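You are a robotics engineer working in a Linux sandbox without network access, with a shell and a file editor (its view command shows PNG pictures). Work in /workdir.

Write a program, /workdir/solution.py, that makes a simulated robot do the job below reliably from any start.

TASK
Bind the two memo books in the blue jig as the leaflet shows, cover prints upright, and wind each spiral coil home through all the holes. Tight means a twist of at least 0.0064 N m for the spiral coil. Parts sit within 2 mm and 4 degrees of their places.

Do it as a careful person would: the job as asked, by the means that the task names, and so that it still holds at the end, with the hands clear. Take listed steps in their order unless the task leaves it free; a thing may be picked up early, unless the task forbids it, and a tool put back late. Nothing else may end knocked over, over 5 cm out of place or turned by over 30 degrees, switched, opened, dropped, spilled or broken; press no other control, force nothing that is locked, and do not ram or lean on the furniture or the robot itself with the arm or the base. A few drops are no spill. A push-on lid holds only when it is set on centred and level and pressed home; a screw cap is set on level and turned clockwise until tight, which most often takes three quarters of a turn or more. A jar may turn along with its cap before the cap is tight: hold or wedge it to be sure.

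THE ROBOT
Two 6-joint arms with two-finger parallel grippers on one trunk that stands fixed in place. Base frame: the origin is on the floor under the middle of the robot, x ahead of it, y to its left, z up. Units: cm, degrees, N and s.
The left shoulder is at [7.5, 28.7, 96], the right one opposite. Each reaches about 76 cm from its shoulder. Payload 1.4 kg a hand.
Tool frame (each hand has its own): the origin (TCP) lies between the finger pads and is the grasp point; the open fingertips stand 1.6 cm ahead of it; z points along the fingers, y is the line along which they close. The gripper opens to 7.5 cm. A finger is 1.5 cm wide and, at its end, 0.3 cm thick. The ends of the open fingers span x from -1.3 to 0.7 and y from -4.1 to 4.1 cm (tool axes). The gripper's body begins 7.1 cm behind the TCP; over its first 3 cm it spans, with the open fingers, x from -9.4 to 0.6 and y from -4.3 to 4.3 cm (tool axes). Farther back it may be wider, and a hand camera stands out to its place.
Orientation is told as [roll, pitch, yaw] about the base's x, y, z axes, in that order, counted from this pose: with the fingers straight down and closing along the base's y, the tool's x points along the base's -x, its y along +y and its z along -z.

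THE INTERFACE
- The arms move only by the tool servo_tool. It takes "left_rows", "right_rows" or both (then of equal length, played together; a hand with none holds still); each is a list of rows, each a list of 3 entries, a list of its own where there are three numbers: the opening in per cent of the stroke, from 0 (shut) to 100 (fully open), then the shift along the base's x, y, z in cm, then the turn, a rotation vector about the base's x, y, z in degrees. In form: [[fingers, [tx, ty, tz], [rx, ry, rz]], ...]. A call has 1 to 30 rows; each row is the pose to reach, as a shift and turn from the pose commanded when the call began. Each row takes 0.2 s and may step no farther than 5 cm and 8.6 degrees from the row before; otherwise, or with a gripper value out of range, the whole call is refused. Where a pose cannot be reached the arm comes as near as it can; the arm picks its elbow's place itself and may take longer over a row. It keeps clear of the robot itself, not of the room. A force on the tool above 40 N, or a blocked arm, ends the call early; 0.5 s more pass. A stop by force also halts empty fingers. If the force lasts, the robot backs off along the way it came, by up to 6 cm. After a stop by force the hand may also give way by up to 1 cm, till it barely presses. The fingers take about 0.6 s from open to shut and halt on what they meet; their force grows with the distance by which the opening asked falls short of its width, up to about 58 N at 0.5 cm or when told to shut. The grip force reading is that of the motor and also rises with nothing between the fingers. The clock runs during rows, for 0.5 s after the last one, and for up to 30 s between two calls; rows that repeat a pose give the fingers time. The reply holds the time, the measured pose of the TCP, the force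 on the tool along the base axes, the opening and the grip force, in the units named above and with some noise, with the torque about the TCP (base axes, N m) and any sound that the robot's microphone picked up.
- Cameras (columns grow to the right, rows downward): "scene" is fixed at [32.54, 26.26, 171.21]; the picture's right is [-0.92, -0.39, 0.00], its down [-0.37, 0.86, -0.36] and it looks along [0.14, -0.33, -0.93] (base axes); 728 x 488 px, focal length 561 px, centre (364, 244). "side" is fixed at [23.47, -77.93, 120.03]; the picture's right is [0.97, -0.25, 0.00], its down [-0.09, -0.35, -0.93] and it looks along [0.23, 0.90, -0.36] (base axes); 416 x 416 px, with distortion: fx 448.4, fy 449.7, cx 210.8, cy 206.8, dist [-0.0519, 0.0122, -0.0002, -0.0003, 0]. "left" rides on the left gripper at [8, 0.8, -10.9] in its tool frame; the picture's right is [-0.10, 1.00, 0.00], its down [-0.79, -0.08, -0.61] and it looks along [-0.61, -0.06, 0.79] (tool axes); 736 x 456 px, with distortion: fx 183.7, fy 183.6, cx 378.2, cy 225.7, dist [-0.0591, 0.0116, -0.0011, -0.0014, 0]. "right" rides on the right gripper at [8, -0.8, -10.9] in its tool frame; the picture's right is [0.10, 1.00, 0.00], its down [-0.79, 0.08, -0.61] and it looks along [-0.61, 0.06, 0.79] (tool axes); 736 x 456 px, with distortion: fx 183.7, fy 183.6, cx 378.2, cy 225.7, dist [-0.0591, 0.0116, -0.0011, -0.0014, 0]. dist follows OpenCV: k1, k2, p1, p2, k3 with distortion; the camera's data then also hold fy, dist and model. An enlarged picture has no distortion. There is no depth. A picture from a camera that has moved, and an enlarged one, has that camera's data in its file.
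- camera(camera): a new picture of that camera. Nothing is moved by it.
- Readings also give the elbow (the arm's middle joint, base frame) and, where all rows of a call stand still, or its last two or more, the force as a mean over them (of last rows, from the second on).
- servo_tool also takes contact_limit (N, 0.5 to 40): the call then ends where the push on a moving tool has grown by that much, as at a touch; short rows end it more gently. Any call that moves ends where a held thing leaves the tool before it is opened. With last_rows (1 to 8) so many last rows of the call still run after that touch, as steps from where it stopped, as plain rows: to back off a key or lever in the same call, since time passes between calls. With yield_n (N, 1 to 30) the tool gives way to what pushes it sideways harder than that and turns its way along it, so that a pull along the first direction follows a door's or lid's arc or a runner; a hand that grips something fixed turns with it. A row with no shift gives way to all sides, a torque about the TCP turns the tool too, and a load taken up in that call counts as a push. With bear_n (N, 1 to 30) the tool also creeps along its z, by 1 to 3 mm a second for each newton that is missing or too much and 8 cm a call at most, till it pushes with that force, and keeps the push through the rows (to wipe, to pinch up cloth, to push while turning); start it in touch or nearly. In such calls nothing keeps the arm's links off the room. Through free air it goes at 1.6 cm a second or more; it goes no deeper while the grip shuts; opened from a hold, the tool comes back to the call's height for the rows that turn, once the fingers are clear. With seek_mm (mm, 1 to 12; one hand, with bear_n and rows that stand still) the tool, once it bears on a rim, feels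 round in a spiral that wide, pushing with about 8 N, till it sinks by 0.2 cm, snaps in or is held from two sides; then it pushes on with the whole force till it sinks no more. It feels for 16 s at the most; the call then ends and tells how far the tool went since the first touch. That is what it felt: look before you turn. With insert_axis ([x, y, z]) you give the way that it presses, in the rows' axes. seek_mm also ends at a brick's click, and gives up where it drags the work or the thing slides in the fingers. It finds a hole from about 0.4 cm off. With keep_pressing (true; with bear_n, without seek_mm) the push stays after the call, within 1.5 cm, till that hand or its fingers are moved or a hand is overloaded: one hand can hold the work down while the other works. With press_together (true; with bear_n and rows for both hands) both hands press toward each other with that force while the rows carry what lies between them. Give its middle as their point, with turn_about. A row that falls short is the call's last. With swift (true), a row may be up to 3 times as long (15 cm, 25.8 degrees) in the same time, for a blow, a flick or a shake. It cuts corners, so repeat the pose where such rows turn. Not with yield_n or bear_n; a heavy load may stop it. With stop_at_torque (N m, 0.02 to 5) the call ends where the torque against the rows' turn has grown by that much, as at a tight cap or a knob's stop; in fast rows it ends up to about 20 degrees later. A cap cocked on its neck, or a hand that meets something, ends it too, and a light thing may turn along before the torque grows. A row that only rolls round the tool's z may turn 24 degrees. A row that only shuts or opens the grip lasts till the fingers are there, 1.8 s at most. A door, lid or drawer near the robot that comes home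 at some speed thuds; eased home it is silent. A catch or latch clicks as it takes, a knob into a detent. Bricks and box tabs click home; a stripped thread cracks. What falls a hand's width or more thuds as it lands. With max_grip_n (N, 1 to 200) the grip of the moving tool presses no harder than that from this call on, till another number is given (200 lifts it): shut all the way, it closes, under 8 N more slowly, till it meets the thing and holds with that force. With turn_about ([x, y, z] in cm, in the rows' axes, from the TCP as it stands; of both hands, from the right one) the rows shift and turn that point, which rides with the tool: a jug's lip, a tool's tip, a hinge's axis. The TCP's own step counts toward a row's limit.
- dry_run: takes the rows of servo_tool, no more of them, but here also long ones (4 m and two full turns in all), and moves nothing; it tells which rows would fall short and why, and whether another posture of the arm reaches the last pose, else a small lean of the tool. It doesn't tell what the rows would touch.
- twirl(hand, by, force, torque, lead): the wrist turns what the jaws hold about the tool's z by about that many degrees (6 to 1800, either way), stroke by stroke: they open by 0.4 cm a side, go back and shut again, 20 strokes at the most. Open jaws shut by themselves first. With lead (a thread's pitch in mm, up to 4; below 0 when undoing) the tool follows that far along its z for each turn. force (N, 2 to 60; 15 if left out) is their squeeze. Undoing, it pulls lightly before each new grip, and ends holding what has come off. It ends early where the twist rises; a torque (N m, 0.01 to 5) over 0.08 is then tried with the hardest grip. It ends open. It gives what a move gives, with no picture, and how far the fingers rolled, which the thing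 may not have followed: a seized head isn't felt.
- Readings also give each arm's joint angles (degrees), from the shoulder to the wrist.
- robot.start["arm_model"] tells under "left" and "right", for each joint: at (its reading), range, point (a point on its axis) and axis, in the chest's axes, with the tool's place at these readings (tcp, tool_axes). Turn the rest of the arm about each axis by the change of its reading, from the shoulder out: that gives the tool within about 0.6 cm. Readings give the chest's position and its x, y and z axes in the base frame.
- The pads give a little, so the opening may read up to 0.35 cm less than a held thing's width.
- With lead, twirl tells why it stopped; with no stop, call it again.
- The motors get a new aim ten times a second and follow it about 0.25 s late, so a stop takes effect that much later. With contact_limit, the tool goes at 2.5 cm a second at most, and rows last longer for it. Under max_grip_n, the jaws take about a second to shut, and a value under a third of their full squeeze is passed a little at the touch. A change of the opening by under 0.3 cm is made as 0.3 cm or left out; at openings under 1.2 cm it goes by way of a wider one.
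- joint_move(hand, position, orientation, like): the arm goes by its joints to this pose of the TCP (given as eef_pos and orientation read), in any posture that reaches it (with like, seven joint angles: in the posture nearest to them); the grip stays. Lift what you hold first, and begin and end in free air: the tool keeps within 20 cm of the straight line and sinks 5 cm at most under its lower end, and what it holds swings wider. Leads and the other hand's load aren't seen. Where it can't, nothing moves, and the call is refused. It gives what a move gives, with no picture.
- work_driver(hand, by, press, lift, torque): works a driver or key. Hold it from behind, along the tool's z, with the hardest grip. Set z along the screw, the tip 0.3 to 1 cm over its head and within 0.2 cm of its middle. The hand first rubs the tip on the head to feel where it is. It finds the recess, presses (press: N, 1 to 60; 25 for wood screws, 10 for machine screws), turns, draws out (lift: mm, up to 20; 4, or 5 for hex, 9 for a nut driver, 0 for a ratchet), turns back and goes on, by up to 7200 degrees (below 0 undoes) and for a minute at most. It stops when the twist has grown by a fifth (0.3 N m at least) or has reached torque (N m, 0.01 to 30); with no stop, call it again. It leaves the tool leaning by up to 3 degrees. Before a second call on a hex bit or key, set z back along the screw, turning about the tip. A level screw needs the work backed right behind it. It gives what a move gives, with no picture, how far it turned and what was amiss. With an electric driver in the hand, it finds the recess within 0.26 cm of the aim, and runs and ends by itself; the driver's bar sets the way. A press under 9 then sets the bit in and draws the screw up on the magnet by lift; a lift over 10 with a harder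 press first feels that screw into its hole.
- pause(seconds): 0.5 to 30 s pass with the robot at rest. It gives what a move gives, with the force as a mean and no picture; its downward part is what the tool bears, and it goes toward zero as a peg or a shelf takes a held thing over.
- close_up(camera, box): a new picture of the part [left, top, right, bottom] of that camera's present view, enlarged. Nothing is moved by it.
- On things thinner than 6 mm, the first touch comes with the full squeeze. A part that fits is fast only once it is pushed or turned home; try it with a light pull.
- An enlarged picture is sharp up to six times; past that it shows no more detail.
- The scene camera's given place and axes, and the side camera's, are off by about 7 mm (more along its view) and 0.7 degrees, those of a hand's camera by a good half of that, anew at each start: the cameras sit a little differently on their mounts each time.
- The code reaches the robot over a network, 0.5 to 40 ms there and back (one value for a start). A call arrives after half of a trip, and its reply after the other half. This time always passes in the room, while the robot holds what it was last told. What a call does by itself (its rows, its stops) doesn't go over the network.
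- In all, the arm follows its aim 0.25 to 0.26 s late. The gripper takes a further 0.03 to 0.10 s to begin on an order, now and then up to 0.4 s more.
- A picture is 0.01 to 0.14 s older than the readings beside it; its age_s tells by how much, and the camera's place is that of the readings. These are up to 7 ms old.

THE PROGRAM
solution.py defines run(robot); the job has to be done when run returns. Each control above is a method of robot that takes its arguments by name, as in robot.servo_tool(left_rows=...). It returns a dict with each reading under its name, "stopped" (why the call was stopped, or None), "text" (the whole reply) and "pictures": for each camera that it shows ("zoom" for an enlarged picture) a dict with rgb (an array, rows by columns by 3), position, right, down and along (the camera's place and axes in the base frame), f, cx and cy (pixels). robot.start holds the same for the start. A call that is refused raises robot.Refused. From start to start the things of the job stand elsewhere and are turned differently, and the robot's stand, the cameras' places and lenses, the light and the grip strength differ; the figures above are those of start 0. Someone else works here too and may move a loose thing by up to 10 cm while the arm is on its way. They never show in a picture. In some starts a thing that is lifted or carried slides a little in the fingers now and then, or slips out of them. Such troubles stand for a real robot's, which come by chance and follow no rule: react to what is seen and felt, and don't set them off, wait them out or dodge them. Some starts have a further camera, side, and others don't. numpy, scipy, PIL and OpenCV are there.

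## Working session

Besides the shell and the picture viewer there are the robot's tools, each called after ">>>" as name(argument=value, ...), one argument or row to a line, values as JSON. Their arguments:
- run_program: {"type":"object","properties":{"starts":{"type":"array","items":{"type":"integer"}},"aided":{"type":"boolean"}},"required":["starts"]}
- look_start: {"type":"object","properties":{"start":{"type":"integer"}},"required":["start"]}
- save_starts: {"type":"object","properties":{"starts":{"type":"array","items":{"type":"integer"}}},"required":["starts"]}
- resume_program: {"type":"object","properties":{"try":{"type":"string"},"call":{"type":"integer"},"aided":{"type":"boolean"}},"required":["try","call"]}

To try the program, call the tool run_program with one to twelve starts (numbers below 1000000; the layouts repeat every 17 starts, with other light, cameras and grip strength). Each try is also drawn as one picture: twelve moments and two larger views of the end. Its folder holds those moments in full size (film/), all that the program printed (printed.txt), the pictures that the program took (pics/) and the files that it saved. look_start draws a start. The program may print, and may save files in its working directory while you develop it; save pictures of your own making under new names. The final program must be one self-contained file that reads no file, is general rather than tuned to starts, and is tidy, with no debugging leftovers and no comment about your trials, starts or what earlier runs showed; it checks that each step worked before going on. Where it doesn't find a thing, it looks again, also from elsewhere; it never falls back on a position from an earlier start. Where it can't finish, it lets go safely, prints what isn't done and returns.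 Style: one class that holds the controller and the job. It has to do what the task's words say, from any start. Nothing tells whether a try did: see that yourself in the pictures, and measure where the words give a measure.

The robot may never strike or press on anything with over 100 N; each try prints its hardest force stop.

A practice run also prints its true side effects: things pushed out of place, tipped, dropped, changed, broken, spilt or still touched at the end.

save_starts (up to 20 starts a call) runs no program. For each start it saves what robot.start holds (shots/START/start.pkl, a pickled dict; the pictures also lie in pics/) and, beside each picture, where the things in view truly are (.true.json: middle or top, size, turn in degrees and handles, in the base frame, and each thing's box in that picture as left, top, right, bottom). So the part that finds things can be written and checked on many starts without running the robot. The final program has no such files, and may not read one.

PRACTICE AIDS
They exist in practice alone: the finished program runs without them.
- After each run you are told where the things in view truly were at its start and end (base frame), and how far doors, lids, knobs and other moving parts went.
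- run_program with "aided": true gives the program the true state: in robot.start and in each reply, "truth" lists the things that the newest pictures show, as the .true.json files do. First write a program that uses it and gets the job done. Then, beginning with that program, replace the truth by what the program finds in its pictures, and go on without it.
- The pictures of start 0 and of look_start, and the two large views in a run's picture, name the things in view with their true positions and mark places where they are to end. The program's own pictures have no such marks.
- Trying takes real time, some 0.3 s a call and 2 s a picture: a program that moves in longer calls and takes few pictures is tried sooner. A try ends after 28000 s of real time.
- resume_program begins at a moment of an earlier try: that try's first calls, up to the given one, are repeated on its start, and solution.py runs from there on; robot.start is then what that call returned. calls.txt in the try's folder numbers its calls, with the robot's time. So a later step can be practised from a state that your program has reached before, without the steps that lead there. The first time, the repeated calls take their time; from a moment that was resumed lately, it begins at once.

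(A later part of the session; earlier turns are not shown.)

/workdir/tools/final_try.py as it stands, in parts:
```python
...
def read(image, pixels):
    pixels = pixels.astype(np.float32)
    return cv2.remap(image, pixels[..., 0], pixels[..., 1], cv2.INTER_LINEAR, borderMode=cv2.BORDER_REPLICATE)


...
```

>>> run_program(
  starts=[204,205,206,207,208,209,210,211,212,213],
)

```text
start 204: the program ran to its end; ended at 1009 s after 535 calls; force stops 0; side effects: none; picture: runs/096_start204/film.png
truly, at the start (base frame, cm): back board middle [53.2, 21.4, 78.4], turned -74.0 degrees; squared block middle [49.7, 20.4, 78.4], turned -74.0 degrees; ruled block middle [46.3, 19.4, 78.4], turned -74.0 degrees; front cover middle [42.8, 18.4, 78.4], turned -74.0 degrees; back board middle [50.0, -25.7, 78.4], turned -98.0 degrees; squared block middle [46.4, -25.2, 78.4], turned -98.0 degrees; ruled block middle [42.9, -24.7, 78.4], turned -98.0 degrees; front cover middle [39.3, -24.2, 78.4], turned -98.0 degrees; spiral coil middle [45.9, 0.1, 80.1], turned -77.0 degrees; spiral coil middle [47.7, -7.6, 80.1], turned -77.0 degrees; peg board middle [46.8, -3.8, 76.1], turned -77.0 degrees; sheet rack middle [48.0, 19.9, 75.3], turned -74.0 degrees; sheet rack middle [44.6, -25.0, 75.3], turned -98.0 degrees
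truly, at the end (base frame, cm): back board middle [62.4, 7.1, 79.3], turned -90.0 degrees; squared block middle [62.1, 7.0, 79.4], turned -90.0 degrees; ruled block middle [61.7, 7.0, 79.5], turned -90.0 degrees; front cover middle [61.4, 7.0, 79.6], turned -90.0 degrees; back board middle [62.4, -8.3, 79.3], turned -90.0 degrees; squared block middle [62.1, -8.4, 79.4], turned -90.0 degrees; ruled block middle [61.7, -8.4, 79.5], turned -90.0 degrees; front cover middle [61.4, -8.4, 79.6], turned -90.0 degrees; spiral coil middle [62.3, 13.4, 81.0], turned -77.0 degrees; spiral coil middle [62.3, -2.1, 81.0], turned -62.0 degrees; sheet rack middle [47.8, 19.8, 75.3], turned -73.0 degrees; sheet rack middle [44.6, -25.0, 75.3], turned -98.0 degrees; peg board middle [46.8, -3.9, 76.1], turned -77.0 degrees; parts bin middle [22.0, 54.0, 109.3], turned 0.0 degrees; leaflet middle [80.5, 5.0, 87.3], turned -91.0 degrees
Both books are bound.

start 205: the program ran to its end; ended at 1002 s after 524 calls; force stops 0; side effects: none; picture: runs/096_start205/film.png
truly, at the start (base frame, cm): back board middle [42.8, 25.0, 78.4], turned -96.0 degrees; squared block middle [39.3, 25.4, 78.4], turned -96.0 degrees; ruled block middle [35.7, 25.8, 78.4], turned -96.0 degrees; front cover middle [32.1, 26.2, 78.4], turned -96.0 degrees; back board middle [40.2, -16.8, 78.4], turned -93.0 degrees; squared block middle [36.6, -16.7, 78.4], turned -93.0 degrees; ruled block middle [33.0, -16.5, 78.4], turned -93.0 degrees; front cover middle [29.4, -16.3, 78.4], turned -93.0 degrees; spiral coil middle [36.4, 12.4, 80.1], turned -113.0 degrees; spiral coil middle [33.3, 5.0, 80.1], turned -113.0 degrees; sheet rack middle [37.5, 25.6, 75.3], turned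 -96.0 degrees; peg board middle [34.8, 8.7, 76.1], turned -113.0 degrees; sheet rack middle [34.8, -16.6, 75.3], turned -93.0 degrees; type galley middle [41.5, -70.5, 74.4], turned -90.0 degrees; parts bin middle [12.0, 59.0, 109.3], turned 0.0 degrees
truly, at the end (base frame, cm): back board middle [52.4, 12.1, 79.3], turned -90.0 degrees; squared block middle [52.1, 12.0, 79.4], turned -90.0 degrees; ruled block middle [51.7, 12.0, 79.5], turned -90.0 degrees; front cover middle [51.4, 12.0, 79.6], turned -90.0 degrees; back board middle [52.4, -3.4, 79.3], turned -90.0 degrees; squared block middle [52.1, -3.4, 79.4], turned -90.0 degrees; ruled block middle [51.7, -3.4, 79.5], turned -90.0 degrees; front cover middle [51.4, -3.4, 79.6], turned -90.0 degrees; spiral coil middle [52.3, 18.3, 81.0], turned -100.0 degrees; spiral coil middle [52.3, 3.0, 81.0], turned -158.0 degrees; sheet rack middle [34.9, -16.6, 75.3], turned -93.0 degrees; sheet rack middle [37.5, 25.6, 75.3], turned -96.0 degrees; peg board middle [34.9, 8.7, 76.1], turned -113.0 degrees; leaflet middle [66.7, -4.8, 87.3], turned -87.0 degrees; parts bin middle [12.0, 59.0, 109.3], turned 0.0 degrees
Both books are bound.

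start 206: the program ran to its end; ended at 1041 s after 545 calls; force stops 0; side effects: none; picture: runs/096_start206/film.png
truly, at the start (base frame, cm): back board middle [35.5, 33.0, 78.4], turned -87.0 degrees; squared block middle [31.9, 32.8, 78.4], turned -87.0 degrees; ruled block middle [28.3, 32.6, 78.4], turned -87.0 degrees; front cover middle [24.7, 32.4, 78.4], turned -87.0 degrees; back board middle [35.5, -7.5, 78.4], turned -71.0 degrees; squared block middle [32.1, -8.6, 78.4], turned -71.0 degrees; ruled block middle [28.7, -9.8, 78.4], turned -71.0 degrees; front cover middle [25.3, -11.0, 78.4], turned -71.0 degrees; spiral coil middle [26.1, 16.6, 80.1], turned -83.0 degrees; spiral coil middle [27.0, 8.7, 80.1], turned -83.0 degrees; sheet rack middle [30.1, 32.7, 75.3], turned -87.0 degrees; sheet rack middle [30.4, -9.2, 75.3], turned -71.0 degrees; peg board middle [26.6, 12.7, 76.1], turned -83.0 degrees; leaflet middle [67.2, 5.8, 87.3], turned -89.0 degrees; parts bin middle [7.0, 64.0, 109.3], turned 0.0 degrees
truly, at the end (base frame, cm): back board middle [47.3, 17.1, 79.3], turned -90.0 degrees; squared block middle [47.1, 17.0, 79.4], turned -90.0 degrees; ruled block middle [46.7, 17.0, 79.5], turned -90.0 degrees; front cover middle [46.4, 17.0, 79.6], turned -90.0 degrees; back board middle [47.4, 1.6, 79.3], turned -90.0 degrees; squared block middle [47.1, 1.6, 79.4], turned -90.0 degrees; ruled block middle [46.7, 1.6, 79.5], turned -90.0 degrees; front cover middle [46.4, 1.7, 79.6], turned -90.0 degrees; spiral coil middle [47.3, 23.3, 81.0], turned 10.0 degrees; spiral coil middle [47.3, 8.0, 81.0], turned -7.0 degrees; sheet rack middle [30.3, -9.3, 75.3], turned -71.0 degrees; sheet rack middle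 [30.3, 32.7, 75.3], turned -87.0 degrees; peg board middle [26.6, 12.5, 76.1], turned -83.0 degrees; leaflet middle [67.2, 5.8, 87.3], turned -89.0 degrees
Both books are bound.

start 207: the program ran to its end; ended at 1032 s after 530 calls; force stops 0; side effects: none; picture: runs/096_start207/film.png
truly, at the start (base frame, cm): back board middle [43.8, 23.6, 78.4], turned -103.0 degrees; squared block middle [40.3, 24.4, 78.4], turned -103.0 degrees; ruled block middle [36.8, 25.3, 78.4], turned -103.0 degrees; front cover middle [33.3, 26.1, 78.4], turned -103.0 degrees; back board middle [45.8, -8.9, 78.4], turned -63.0 degrees; squared block middle [42.6, -10.5, 78.4], turned -63.0 degrees; ruled block middle [39.4, -12.1, 78.4], turned -63.0 degrees; front cover middle [36.2, -13.8, 78.4], turned -63.0 degrees; spiral coil middle [36.0, 10.2, 80.1], turned -119.0 degrees; spiral coil middle [32.2, 3.2, 80.1], turned -119.0 degrees; sheet rack middle [38.5, 24.8, 75.3], turned -103.0 degrees; peg board middle [34.1, 6.7, 76.1], turned -119.0 degrees; type galley middle [41.5, -65.5, 74.4], turned -90.0 degrees; sheet rack middle [41.0, -11.3, 75.3], turned -63.0 degrees; leaflet middle [70.2, 13.4, 87.3], turned -89.0 degrees; parts bin middle [12.0, 64.0, 109.3], turned 0.0 degrees
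truly, at the end (base frame, cm): back board middle [52.4, 17.1, 79.3], turned -90.0 degrees; squared block middle [52.1, 17.0, 79.4], turned -90.0 degrees; ruled block middle [51.7, 17.0, 79.5], turned -90.0 degrees; front cover middle [51.4, 17.0, 79.6], turned -90.0 degrees; back board middle [52.4, 1.7, 79.3], turned -90.0 degrees; squared block middle [52.1, 1.6, 79.4], turned -90.0 degrees; ruled block middle [51.7, 1.6, 79.5], turned -90.0 degrees; front cover middle [51.4, 1.6, 79.6], turned -90.0 degrees; spiral coil middle [52.3, 23.3, 81.0], turned -103.0 degrees; spiral coil middle [52.3, 8.0, 81.0], turned -164.0 degrees; sheet rack middle [38.2, 24.9, 75.3], turned -102.0 degrees; sheet rack middle [41.0, -11.3, 75.3], turned -63.0 degrees; peg board middle [34.3, 6.5, 76.1], turned -118.0 degrees; leaflet middle [70.2, 13.4, 87.3], turned -89.0 degrees; parts bin middle [12.0, 64.0, 109.3], turned 0.0 degrees
Both books are bound.

start 208: the program ran to its end; ended at 1038 s after 544 calls; force stops 0; side effects: none; picture: runs/096_start208/film.png
truly, at the start (base frame, cm): back board middle [49.7, 32.0, 78.4], turned -87.0 degrees; squared block middle [46.1, 31.8, 78.4], turned -87.0 degrees; ruled block middle [42.5, 31.6, 78.4], turned -87.0 degrees; front cover middle [38.9, 31.4, 78.4], turned -87.0 degrees; back board middle [56.1, -10.1, 78.4], turned -80.0 degrees; squared block middle [52.5, -10.7, 78.4], turned -80.0 degrees; ruled block middle [49.0, -11.4, 78.4], turned -80.0 degrees; front cover middle [45.5, -12.0, 78.4], turned -80.0 degrees; spiral coil middle [44.6, 11.0, 80.1], turned -98.0 degrees; spiral coil middle [43.5, 3.1, 80.1], turned -98.0 degrees; sheet rack middle [44.3, 31.7, 75.3], turned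 -87.0 degrees; peg board middle [44.0, 7.0, 76.1], turned -98.0 degrees; sheet rack middle [50.8, -11.0, 75.3], turned -80.0 degrees
truly, at the end (base frame, cm): back board middle [62.3, 17.1, 79.3], turned -90.0 degrees; squared block middle [62.1, 17.0, 79.4], turned -90.0 degrees; ruled block middle [61.7, 17.0, 79.5], turned -90.0 degrees; front cover middle [61.4, 17.0, 79.6], turned -91.0 degrees; back board middle [62.4, 1.7, 79.3], turned -90.0 degrees; squared block middle [62.1, 1.6, 79.4], turned -90.0 degrees; ruled block middle [61.7, 1.6, 79.5], turned -90.0 degrees; front cover middle [61.4, 1.6, 79.6], turned -90.0 degrees; spiral coil middle [62.3, 23.3, 81.0], turned -98.0 degrees; spiral coil middle [62.3, 8.0, 81.0], turned -68.0 degrees; sheet rack middle [44.0, 31.6, 75.3], turned -86.0 degrees; sheet rack middle [50.8, -11.1, 75.3], turned -81.0 degrees; peg board middle [44.0, 7.0, 76.1], turned -97.0 degrees; leaflet middle [78.2, 13.5, 87.3], turned -78.0 degrees; parts bin middle [22.0, 64.0, 109.3], turned 0.0 degrees
Both books are bound.

start 209: the program ran to its end; ended at 1026 s after 526 calls; force stops 0; side effects: none; picture: runs/096_start209/film.png
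truly, at the start (base frame, cm): back board middle [39.0, 19.5, 78.4], turned -77.0 degrees; squared block middle [35.5, 18.7, 78.4], turned -77.0 degrees; ruled block middle [32.0, 17.8, 78.4], turned -77.0 degrees; front cover middle [28.4, 17.0, 78.4], turned -77.0 degrees; back board middle [39.1, -16.3, 78.4], turned -82.0 degrees; squared block middle [35.5, -16.8, 78.4], turned -82.0 degrees; ruled block middle [32.0, -17.3, 78.4], turned -82.0 degrees; front cover middle [28.4, -17.8, 78.4], turned -82.0 degrees; spiral coil middle [41.0, 4.0, 80.1], turned -84.0 degrees; spiral coil middle [41.8, -4.0, 80.1], turned -84.0 degrees; sheet rack middle [33.8, -17.1, 75.3], turned -82.0 degrees; sheet rack middle [33.7, 18.2, 75.3], turned -77.0 degrees; peg board middle [41.4, 0.0, 76.1], turned -84.0 degrees; leaflet middle [66.7, 9.0, 87.3], turned -90.0 degrees; parts bin middle [12.0, 54.0, 109.3], turned 0.0 degrees
truly, at the end (base frame, cm): back board middle [52.3, 7.1, 79.3], turned -90.0 degrees; squared block middle [52.1, 7.0, 79.4], turned -90.0 degrees; ruled block middle [51.7, 7.0, 79.5], turned -90.0 degrees; front cover middle [51.4, 7.0, 79.6], turned -90.0 degrees; back board middle [52.4, -8.3, 79.3], turned -90.0 degrees; squared block middle [52.1, -8.4, 79.4], turned -90.0 degrees; ruled block middle [51.7, -8.4, 79.5], turned -90.0 degrees; front cover middle [51.4, -8.4, 79.6], turned -90.0 degrees; spiral coil middle [52.3, 13.3, 81.0], turned -82.0 degrees; spiral coil middle [52.3, -2.0, 81.0], turned -83.0 degrees; sheet rack middle [33.6, 18.2, 75.3], turned -76.0 degrees; sheet rack middle [33.6, -17.1, 75.3], turned -83.0 degrees; peg board middle [41.5, 0.2, 76.1], turned -84.0 degrees; leaflet middle [66.7, 9.0, 87.3],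 turned -90.0 degrees; parts bin middle [12.0, 54.0, 109.3], turned 0.0 degrees
Both books are bound.

start 210: the program ran to its end; ended at 1018 s after 535 calls; force stops 0; side effects: none; picture: runs/096_start210/film.png
truly, at the start (base frame, cm): back board middle [56.7, 32.7, 78.4], turned -63.0 degrees; squared block middle [53.5, 31.1, 78.4], turned -63.0 degrees; ruled block middle [50.2, 29.5, 78.4], turned -63.0 degrees; front cover middle [47.0, 27.9, 78.4], turned -63.0 degrees; back board middle [48.7, -17.4, 78.4], turned -100.0 degrees; squared block middle [45.1, -16.8, 78.4], turned -100.0 degrees; ruled block middle [41.6, -16.2, 78.4], turned -100.0 degrees; front cover middle [38.0, -15.5, 78.4], turned -100.0 degrees; spiral coil middle [41.5, 6.8, 80.1], turned -56.0 degrees; spiral coil middle [46.0, 0.1, 80.1], turned -56.0 degrees; peg board middle [43.8, 3.5, 76.1], turned -56.0 degrees; sheet rack middle [43.3, -16.5, 75.3], turned -100.0 degrees; sheet rack middle [51.9, 30.3, 75.3], turned -63.0 degrees
truly, at the end (base frame, cm): back board middle [57.4, 12.1, 79.3], turned -90.0 degrees; squared block middle [57.1, 12.0, 79.4], turned -90.0 degrees; ruled block middle [56.7, 12.0, 79.5], turned -90.0 degrees; front cover middle [56.4, 12.0, 79.6], turned -90.0 degrees; back board middle [57.4, -3.3, 79.3], turned -90.0 degrees; squared block middle [57.1, -3.4, 79.4], turned -90.0 degrees; ruled block middle [56.7, -3.4, 79.5], turned -90.0 degrees; front cover middle [56.4, -3.3, 79.6], turned -90.0 degrees; spiral coil middle [57.3, 18.4, 81.0], turned -54.0 degrees; spiral coil middle [57.3, 3.0, 81.0], turned -70.0 degrees; sheet rack middle [43.1, -16.5, 75.3], turned -100.0 degrees; peg board middle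 [43.7, 3.6, 76.1], turned -56.0 degrees; sheet rack middle [51.8, 30.3, 75.3], turned -64.0 degrees; parts bin middle [17.0, 59.0, 109.3], turned 0.0 degrees
Both books are bound.

start 211: the program ran to its end; ended at 1055 s after 537 calls; force stops 0; side effects: none; picture: runs/096_start211/film.png
truly, at the start (base frame, cm): back board middle [39.8, 31.9, 78.4], turned -101.0 degrees; squared block middle [36.3, 32.5, 78.4], turned -101.0 degrees; ruled block middle [32.7, 33.2, 78.4], turned -101.0 degrees; front cover middle [29.2, 33.9, 78.4], turned -101.0 degrees; back board middle [36.3, -14.9, 78.4], turned -126.0 degrees; squared block middle [33.4, -12.7, 78.4], turned -126.0 degrees; ruled block middle [30.5, -10.6, 78.4], turned -126.0 degrees; front cover middle [27.7, -8.5, 78.4], turned -126.0 degrees; spiral coil middle [35.3, 15.7, 80.1], turned -100.0 degrees; spiral coil middle [33.9, 7.8, 80.1], turned -100.0 degrees; sheet rack middle [34.5, 32.9, 75.3], turned -101.0 degrees; sheet rack middle [32.0, -11.7, 75.3], turned -126.0 degrees; peg board middle [34.6, 11.7, 76.1], turned -100.0 degrees; leaflet middle [67.1, 14.2, 87.3], turned -92.0 degrees
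truly, at the end (base frame, cm): back board middle [47.4, 17.1, 79.3], turned -90.0 degrees; squared block middle [47.1, 17.0, 79.4], turned -90.0 degrees; ruled block middle [46.7, 17.0, 79.5], turned -90.0 degrees; front cover middle [46.4, 17.0, 79.6], turned -90.0 degrees; back board middle [47.3, 1.7, 79.3], turned -90.0 degrees; squared block middle [47.1, 1.6, 79.4], turned -90.0 degrees; ruled block middle [46.7, 1.6, 79.5], turned -90.0 degrees; front cover middle [46.4, 1.6, 79.6], turned -90.0 degrees; spiral coil middle [47.3, 23.3, 81.0], turned -70.0 degrees; spiral coil middle [47.3, 8.0, 81.0], turned -145.0 degrees; sheet rack middle [32.1, -11.7, 75.3], turned -127.0 degrees; sheet rack middle [34.5, 32.8, 75.3], turned -101.0 degrees; peg board middle [34.8, 11.6, 76.1], turned -101.0 degrees; leaflet middle [67.1, 14.2, 87.3], turned -92.0 degrees
Both books are bound.

start 212: the program ran to its end; ended at 1050 s after 529 calls; force stops 0; side effects: none; picture: runs/096_start212/film.png
truly, at the start (base frame, cm): back board middle [58.6, 36.7, 78.4], turned -86.0 degrees; squared block middle [55.0, 36.4, 78.4], turned -86.0 degrees; ruled block middle [51.4, 36.2, 78.4], turned -86.0 degrees; front cover middle [47.8, 35.9, 78.4], turned -86.0 degrees; back board middle [48.5, -6.2, 78.4], turned -89.0 degrees; squared block middle [44.9, -6.3, 78.4], turned -89.0 degrees; ruled block middle [41.3, -6.3, 78.4], turned -89.0 degrees; front cover middle [37.7, -6.4, 78.4], turned -89.0 degrees; spiral coil middle [47.9, 16.4, 80.1], turned -87.0 degrees; spiral coil middle [48.3, 8.4, 80.1], turned -87.0 degrees; sheet rack middle [43.1, -6.3, 75.3], turned -89.0 degrees; peg board middle [48.1, 12.4, 76.1], turned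 -87.0 degrees; sheet rack middle [53.2, 36.3, 75.3], turned -86.0 degrees; parts bin middle [17.0, 64.0, 109.3], turned 0.0 degrees
truly, at the end (base frame, cm): back board middle [57.4, 17.1, 79.3], turned -90.0 degrees; squared block middle [57.1, 17.0, 79.4], turned -90.0 degrees; ruled block middle [56.7, 17.0, 79.5], turned -90.0 degrees; front cover middle [56.4, 17.0, 79.6], turned -90.0 degrees; back board middle [57.4, 1.7, 79.3], turned -90.0 degrees; squared block middle [57.1, 1.6, 79.4], turned -90.0 degrees; ruled block middle [56.7, 1.6, 79.5], turned -90.0 degrees; front cover middle [56.4, 1.7, 79.6], turned -90.0 degrees; spiral coil middle [57.3, 23.3, 81.0], turned -87.0 degrees; spiral coil middle [57.3, 8.0, 81.0], turned -88.0 degrees; sheet rack middle [42.7, -6.3, 75.3], turned -89.0 degrees; peg board middle [48.2, 12.4, 76.1], turned -87.0 degrees; sheet rack middle [53.5, 36.3, 75.3], turned -85.0 degrees; parts bin middle [17.0, 64.0, 109.3], turned 0.0 degrees; leaflet middle [74.9, 3.9, 87.3], turned -84.0 degrees
Both books are bound.

start 213: the program ran to its end; ended at 993 s after 514 calls; force stops 0; side effects: none; picture: runs/096_start213/film.png
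truly, at the start (base frame, cm): back board middle [43.6, 29.9, 78.4], turned -88.0 degrees; squared block middle [40.0, 29.8, 78.4], turned -88.0 degrees; ruled block middle [36.4, 29.6, 78.4], turned -88.0 degrees; front cover middle [32.8, 29.5, 78.4], turned -88.0 degrees; back board middle [43.9, -19.1, 78.4], turned -86.0 degrees; squared block middle [40.3, -19.3, 78.4], turned -86.0 degrees; ruled block middle [36.8, -19.5, 78.4], turned -86.0 degrees; front cover middle [33.2, -19.8, 78.4], turned -86.0 degrees; spiral coil middle [41.0, 17.4, 80.1], turned -81.0 degrees; spiral coil middle [42.2, 9.5, 80.1], turned -81.0 degrees; sheet rack middle [38.6, -19.4, 75.3], turned -86.0 degrees; peg board middle [41.6, 13.4, 76.1], turned -81.0 degrees; sheet rack middle [38.2, 29.7, 75.3], turned -88.0 degrees; parts bin middle [17.0, 59.0, 109.3], turned 0.0 degrees
truly, at the end (base frame, cm): back board middle [57.3, 12.1, 79.3], turned -90.0 degrees; squared block middle [57.1, 12.0, 79.4], turned -90.0 degrees; ruled block middle [56.7, 12.0, 79.5], turned -90.0 degrees; front cover middle [56.4, 12.0, 79.6], turned -90.0 degrees; back board middle [57.4, -3.4, 79.3], turned -90.0 degrees; squared block middle [57.1, -3.4, 79.4], turned -90.0 degrees; ruled block middle [56.7, -3.4, 79.5], turned -90.0 degrees; front cover middle [56.4, -3.4, 79.6], turned -90.0 degrees; spiral coil middle [57.3, 18.3, 81.0], turned -78.0 degrees; spiral coil middle [57.3, 3.0, 81.0], turned -94.0 degrees; sheet rack middle [38.6, -19.4, 75.3], turned -87.0 degrees; sheet rack middle [38.2, 29.7, 75.3], turned -87.0 degrees; peg board middle [41.8, 13.4, 76.1], turned -81.0 degrees; parts bin middle [17.0, 59.0, 109.3], turned 0.0 degrees
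Both books are bound.
```

View /workdir/runs/096_start207/film.png

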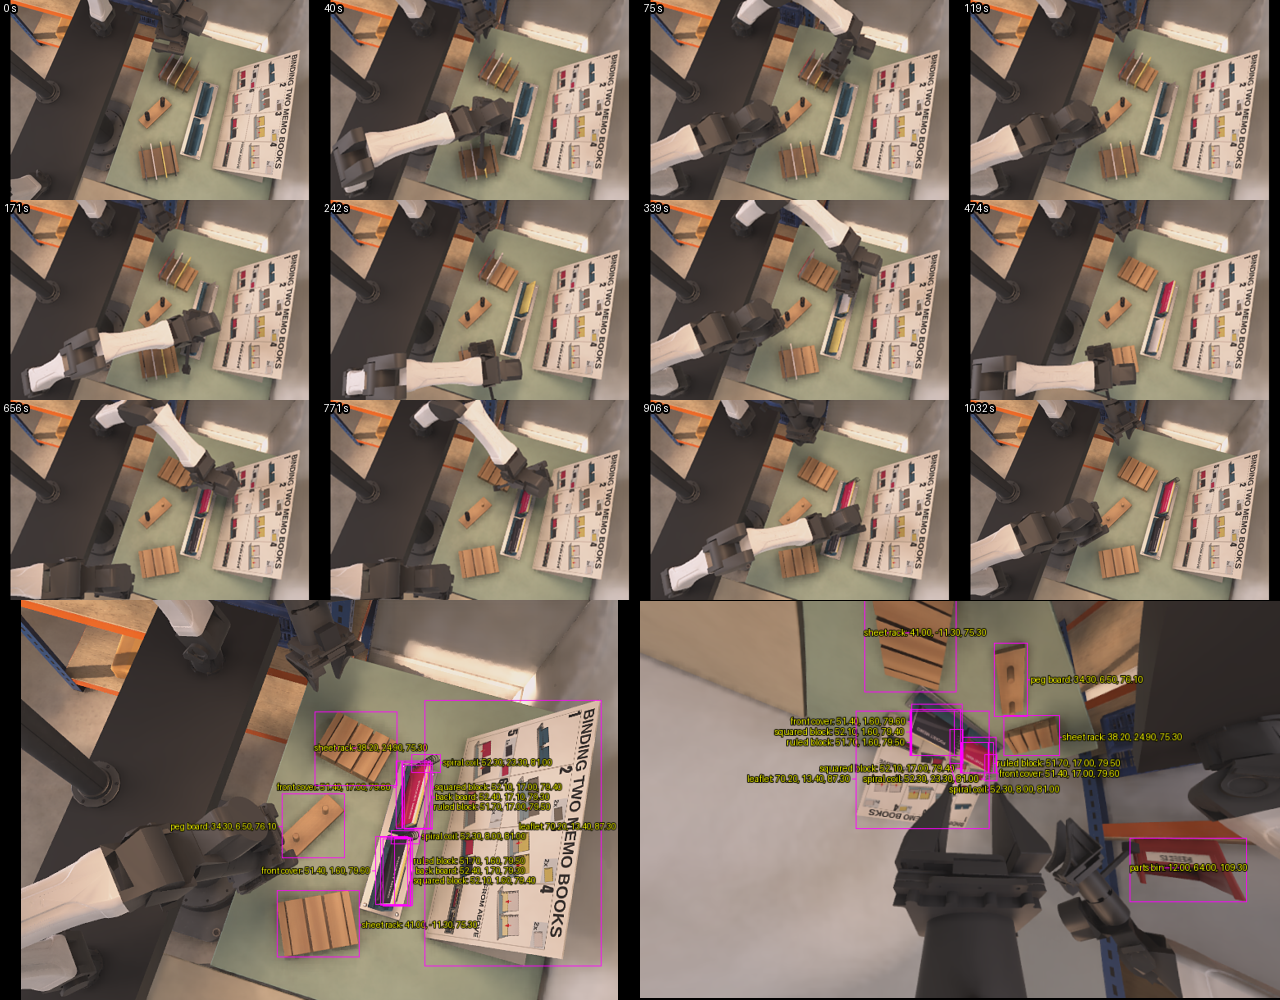

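```bash
cd /workdir; for d in runs/096_*; do echo $d $(cat $d/printed.txt); done; ls runs/096_start207 runs/096_start207/film; ls runs/096_start207/pics | tail -8; df -h /workdir | tail -1
```

```text
runs/096_start204 Both books are bound.
runs/096_start205 Both books are bound.
runs/096_start206 Both books are bound.
runs/096_start207 Both books are bound.
runs/096_start208 Both books are bound.
runs/096_start209 Both books are bound.
runs/096_start210 Both books are bound.
runs/096_start211 Both books are bound.
runs/096_start212 Both books are bound.
runs/096_start213 Both books are bound.
runs/096_start207:
calls.txt
film
film.png
pics
printed.txt
solution.py

runs/096_start207/film:
00_0s.png
01_40s.png
02_75s.png
03_119s.png
04_171s.png
05_242s.png
06_339s.png
07_474s.png
08_656s.png
09_771s.png
10_906s.png
11_1032s.png
567_zoom.json
567_zoom.png
571_zoom.json
571_zoom.png
578_zoom.json
578_zoom.png
583_zoom.json
583_zoom.png
/dev/vda        252G   67G   15G  83% /
```

```bash
cd /workdir; du -sh runs; python3 - <<'E'
import glob,cv2,numpy as np,json,re
rows=[]
for d in sorted(glob.glob('runs/096_*')):
    calls=open(d+'/calls.txt').read().split('\n')
    P=sorted(glob.glob(d+'/pics/*_zoom.png'),key=lambda f:int(f.split('/')[-1].split('_')[0]))
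    im=cv2.imread(P[-1]);s=380/max(im.shape[:2]);im=cv2.resize(im,None,fx=s,fy=s,interpolation=cv2.INTER_AREA)
    c=np.zeros((380,300,3),np.uint8);c[:im.shape[0],:min(300,im.shape[1])]=im[:,:300];cv2.putText(c,d[-3:],(4,18),0,.6,(0,255,255),2);rows.append(c)
cv2.imwrite('v/a.png',np.vstack([np.hstack(rows[:5]),np.hstack(rows[5:])]))
E
tail -30 runs/096_start207/calls.txt
```

```text
66G	runs
501 943.6 s servo_tool
502 943.6 s close_up
503 950.5 s servo_tool
504 957.0 s servo_tool
505 963.5 s servo_tool
506 965.7 s servo_tool
507 965.7 s close_up
508 972.6 s servo_tool
509 979.1 s servo_tool
510 985.6 s servo_tool
511 987.8 s servo_tool
512 987.8 s close_up
513 994.6 s servo_tool
514 999.2 s servo_tool
515 1001.1 s servo_tool
516 1001.1 s close_up
517 1002.4 s servo_tool
518 1005.0 s servo_tool
519 1009.3 s servo_tool
520 1010.5 s servo_tool
521 1013.4 s servo_tool
522 1013.4 s close_up
523 1015.9 s servo_tool
524 1020.0 s servo_tool
525 1021.2 s servo_tool
526 1023.1 s servo_tool
527 1023.1 s close_up
528 1025.3 s servo_tool
529 1028.3 s servo_tool
530 1032.2 s servo_tool
```

View /workdir/v/a.png

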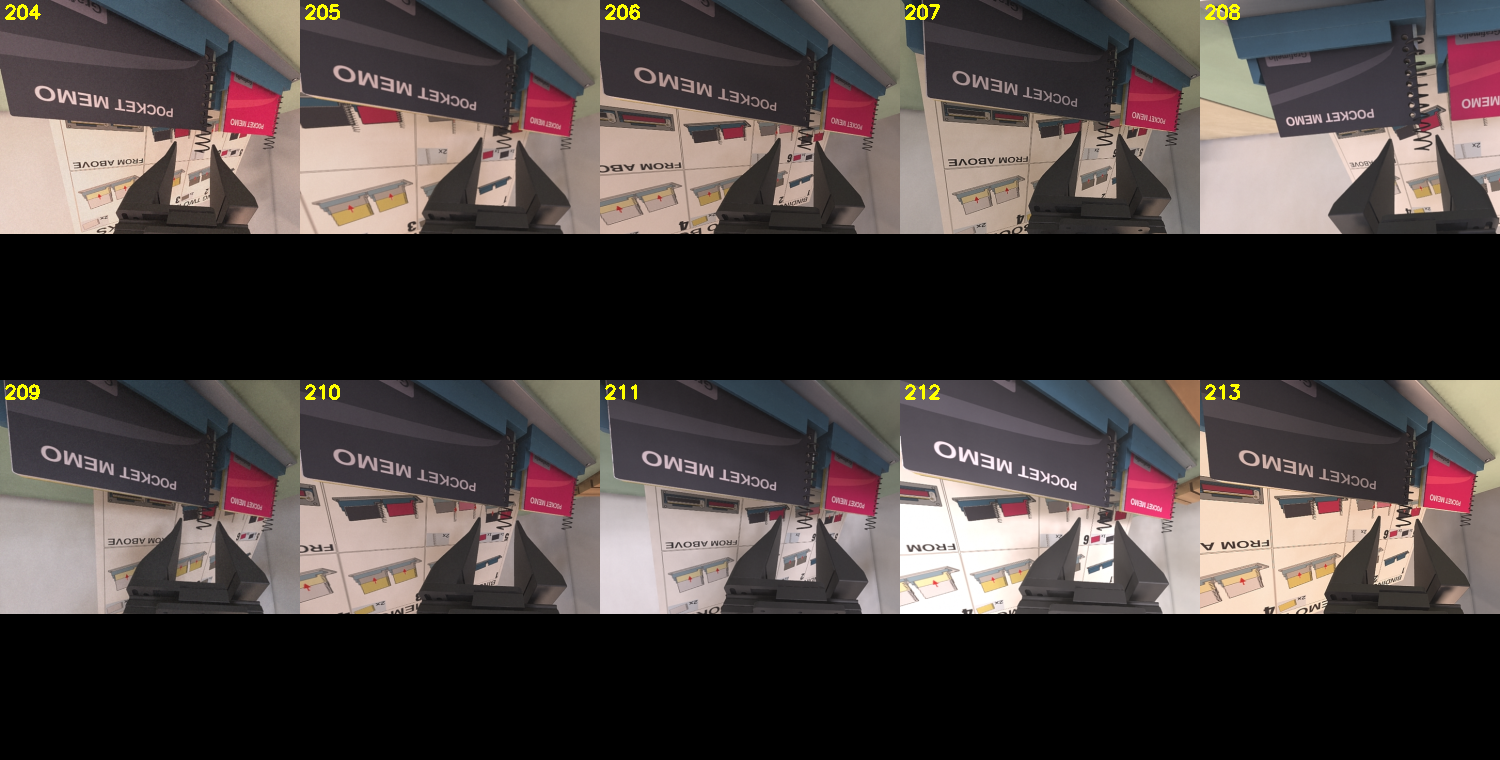

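```bash
cd /workdir/runs; for d in 0[0-7][0-9]_*; do rm -rf $d/pics; done; du -sh .; df -h /workdir | tail -1; cmp ../solution.py ../tools/solution_096.py && echo same
```

```text
65G	.
/dev/vda        252G   66G   16G  82% /
same
```

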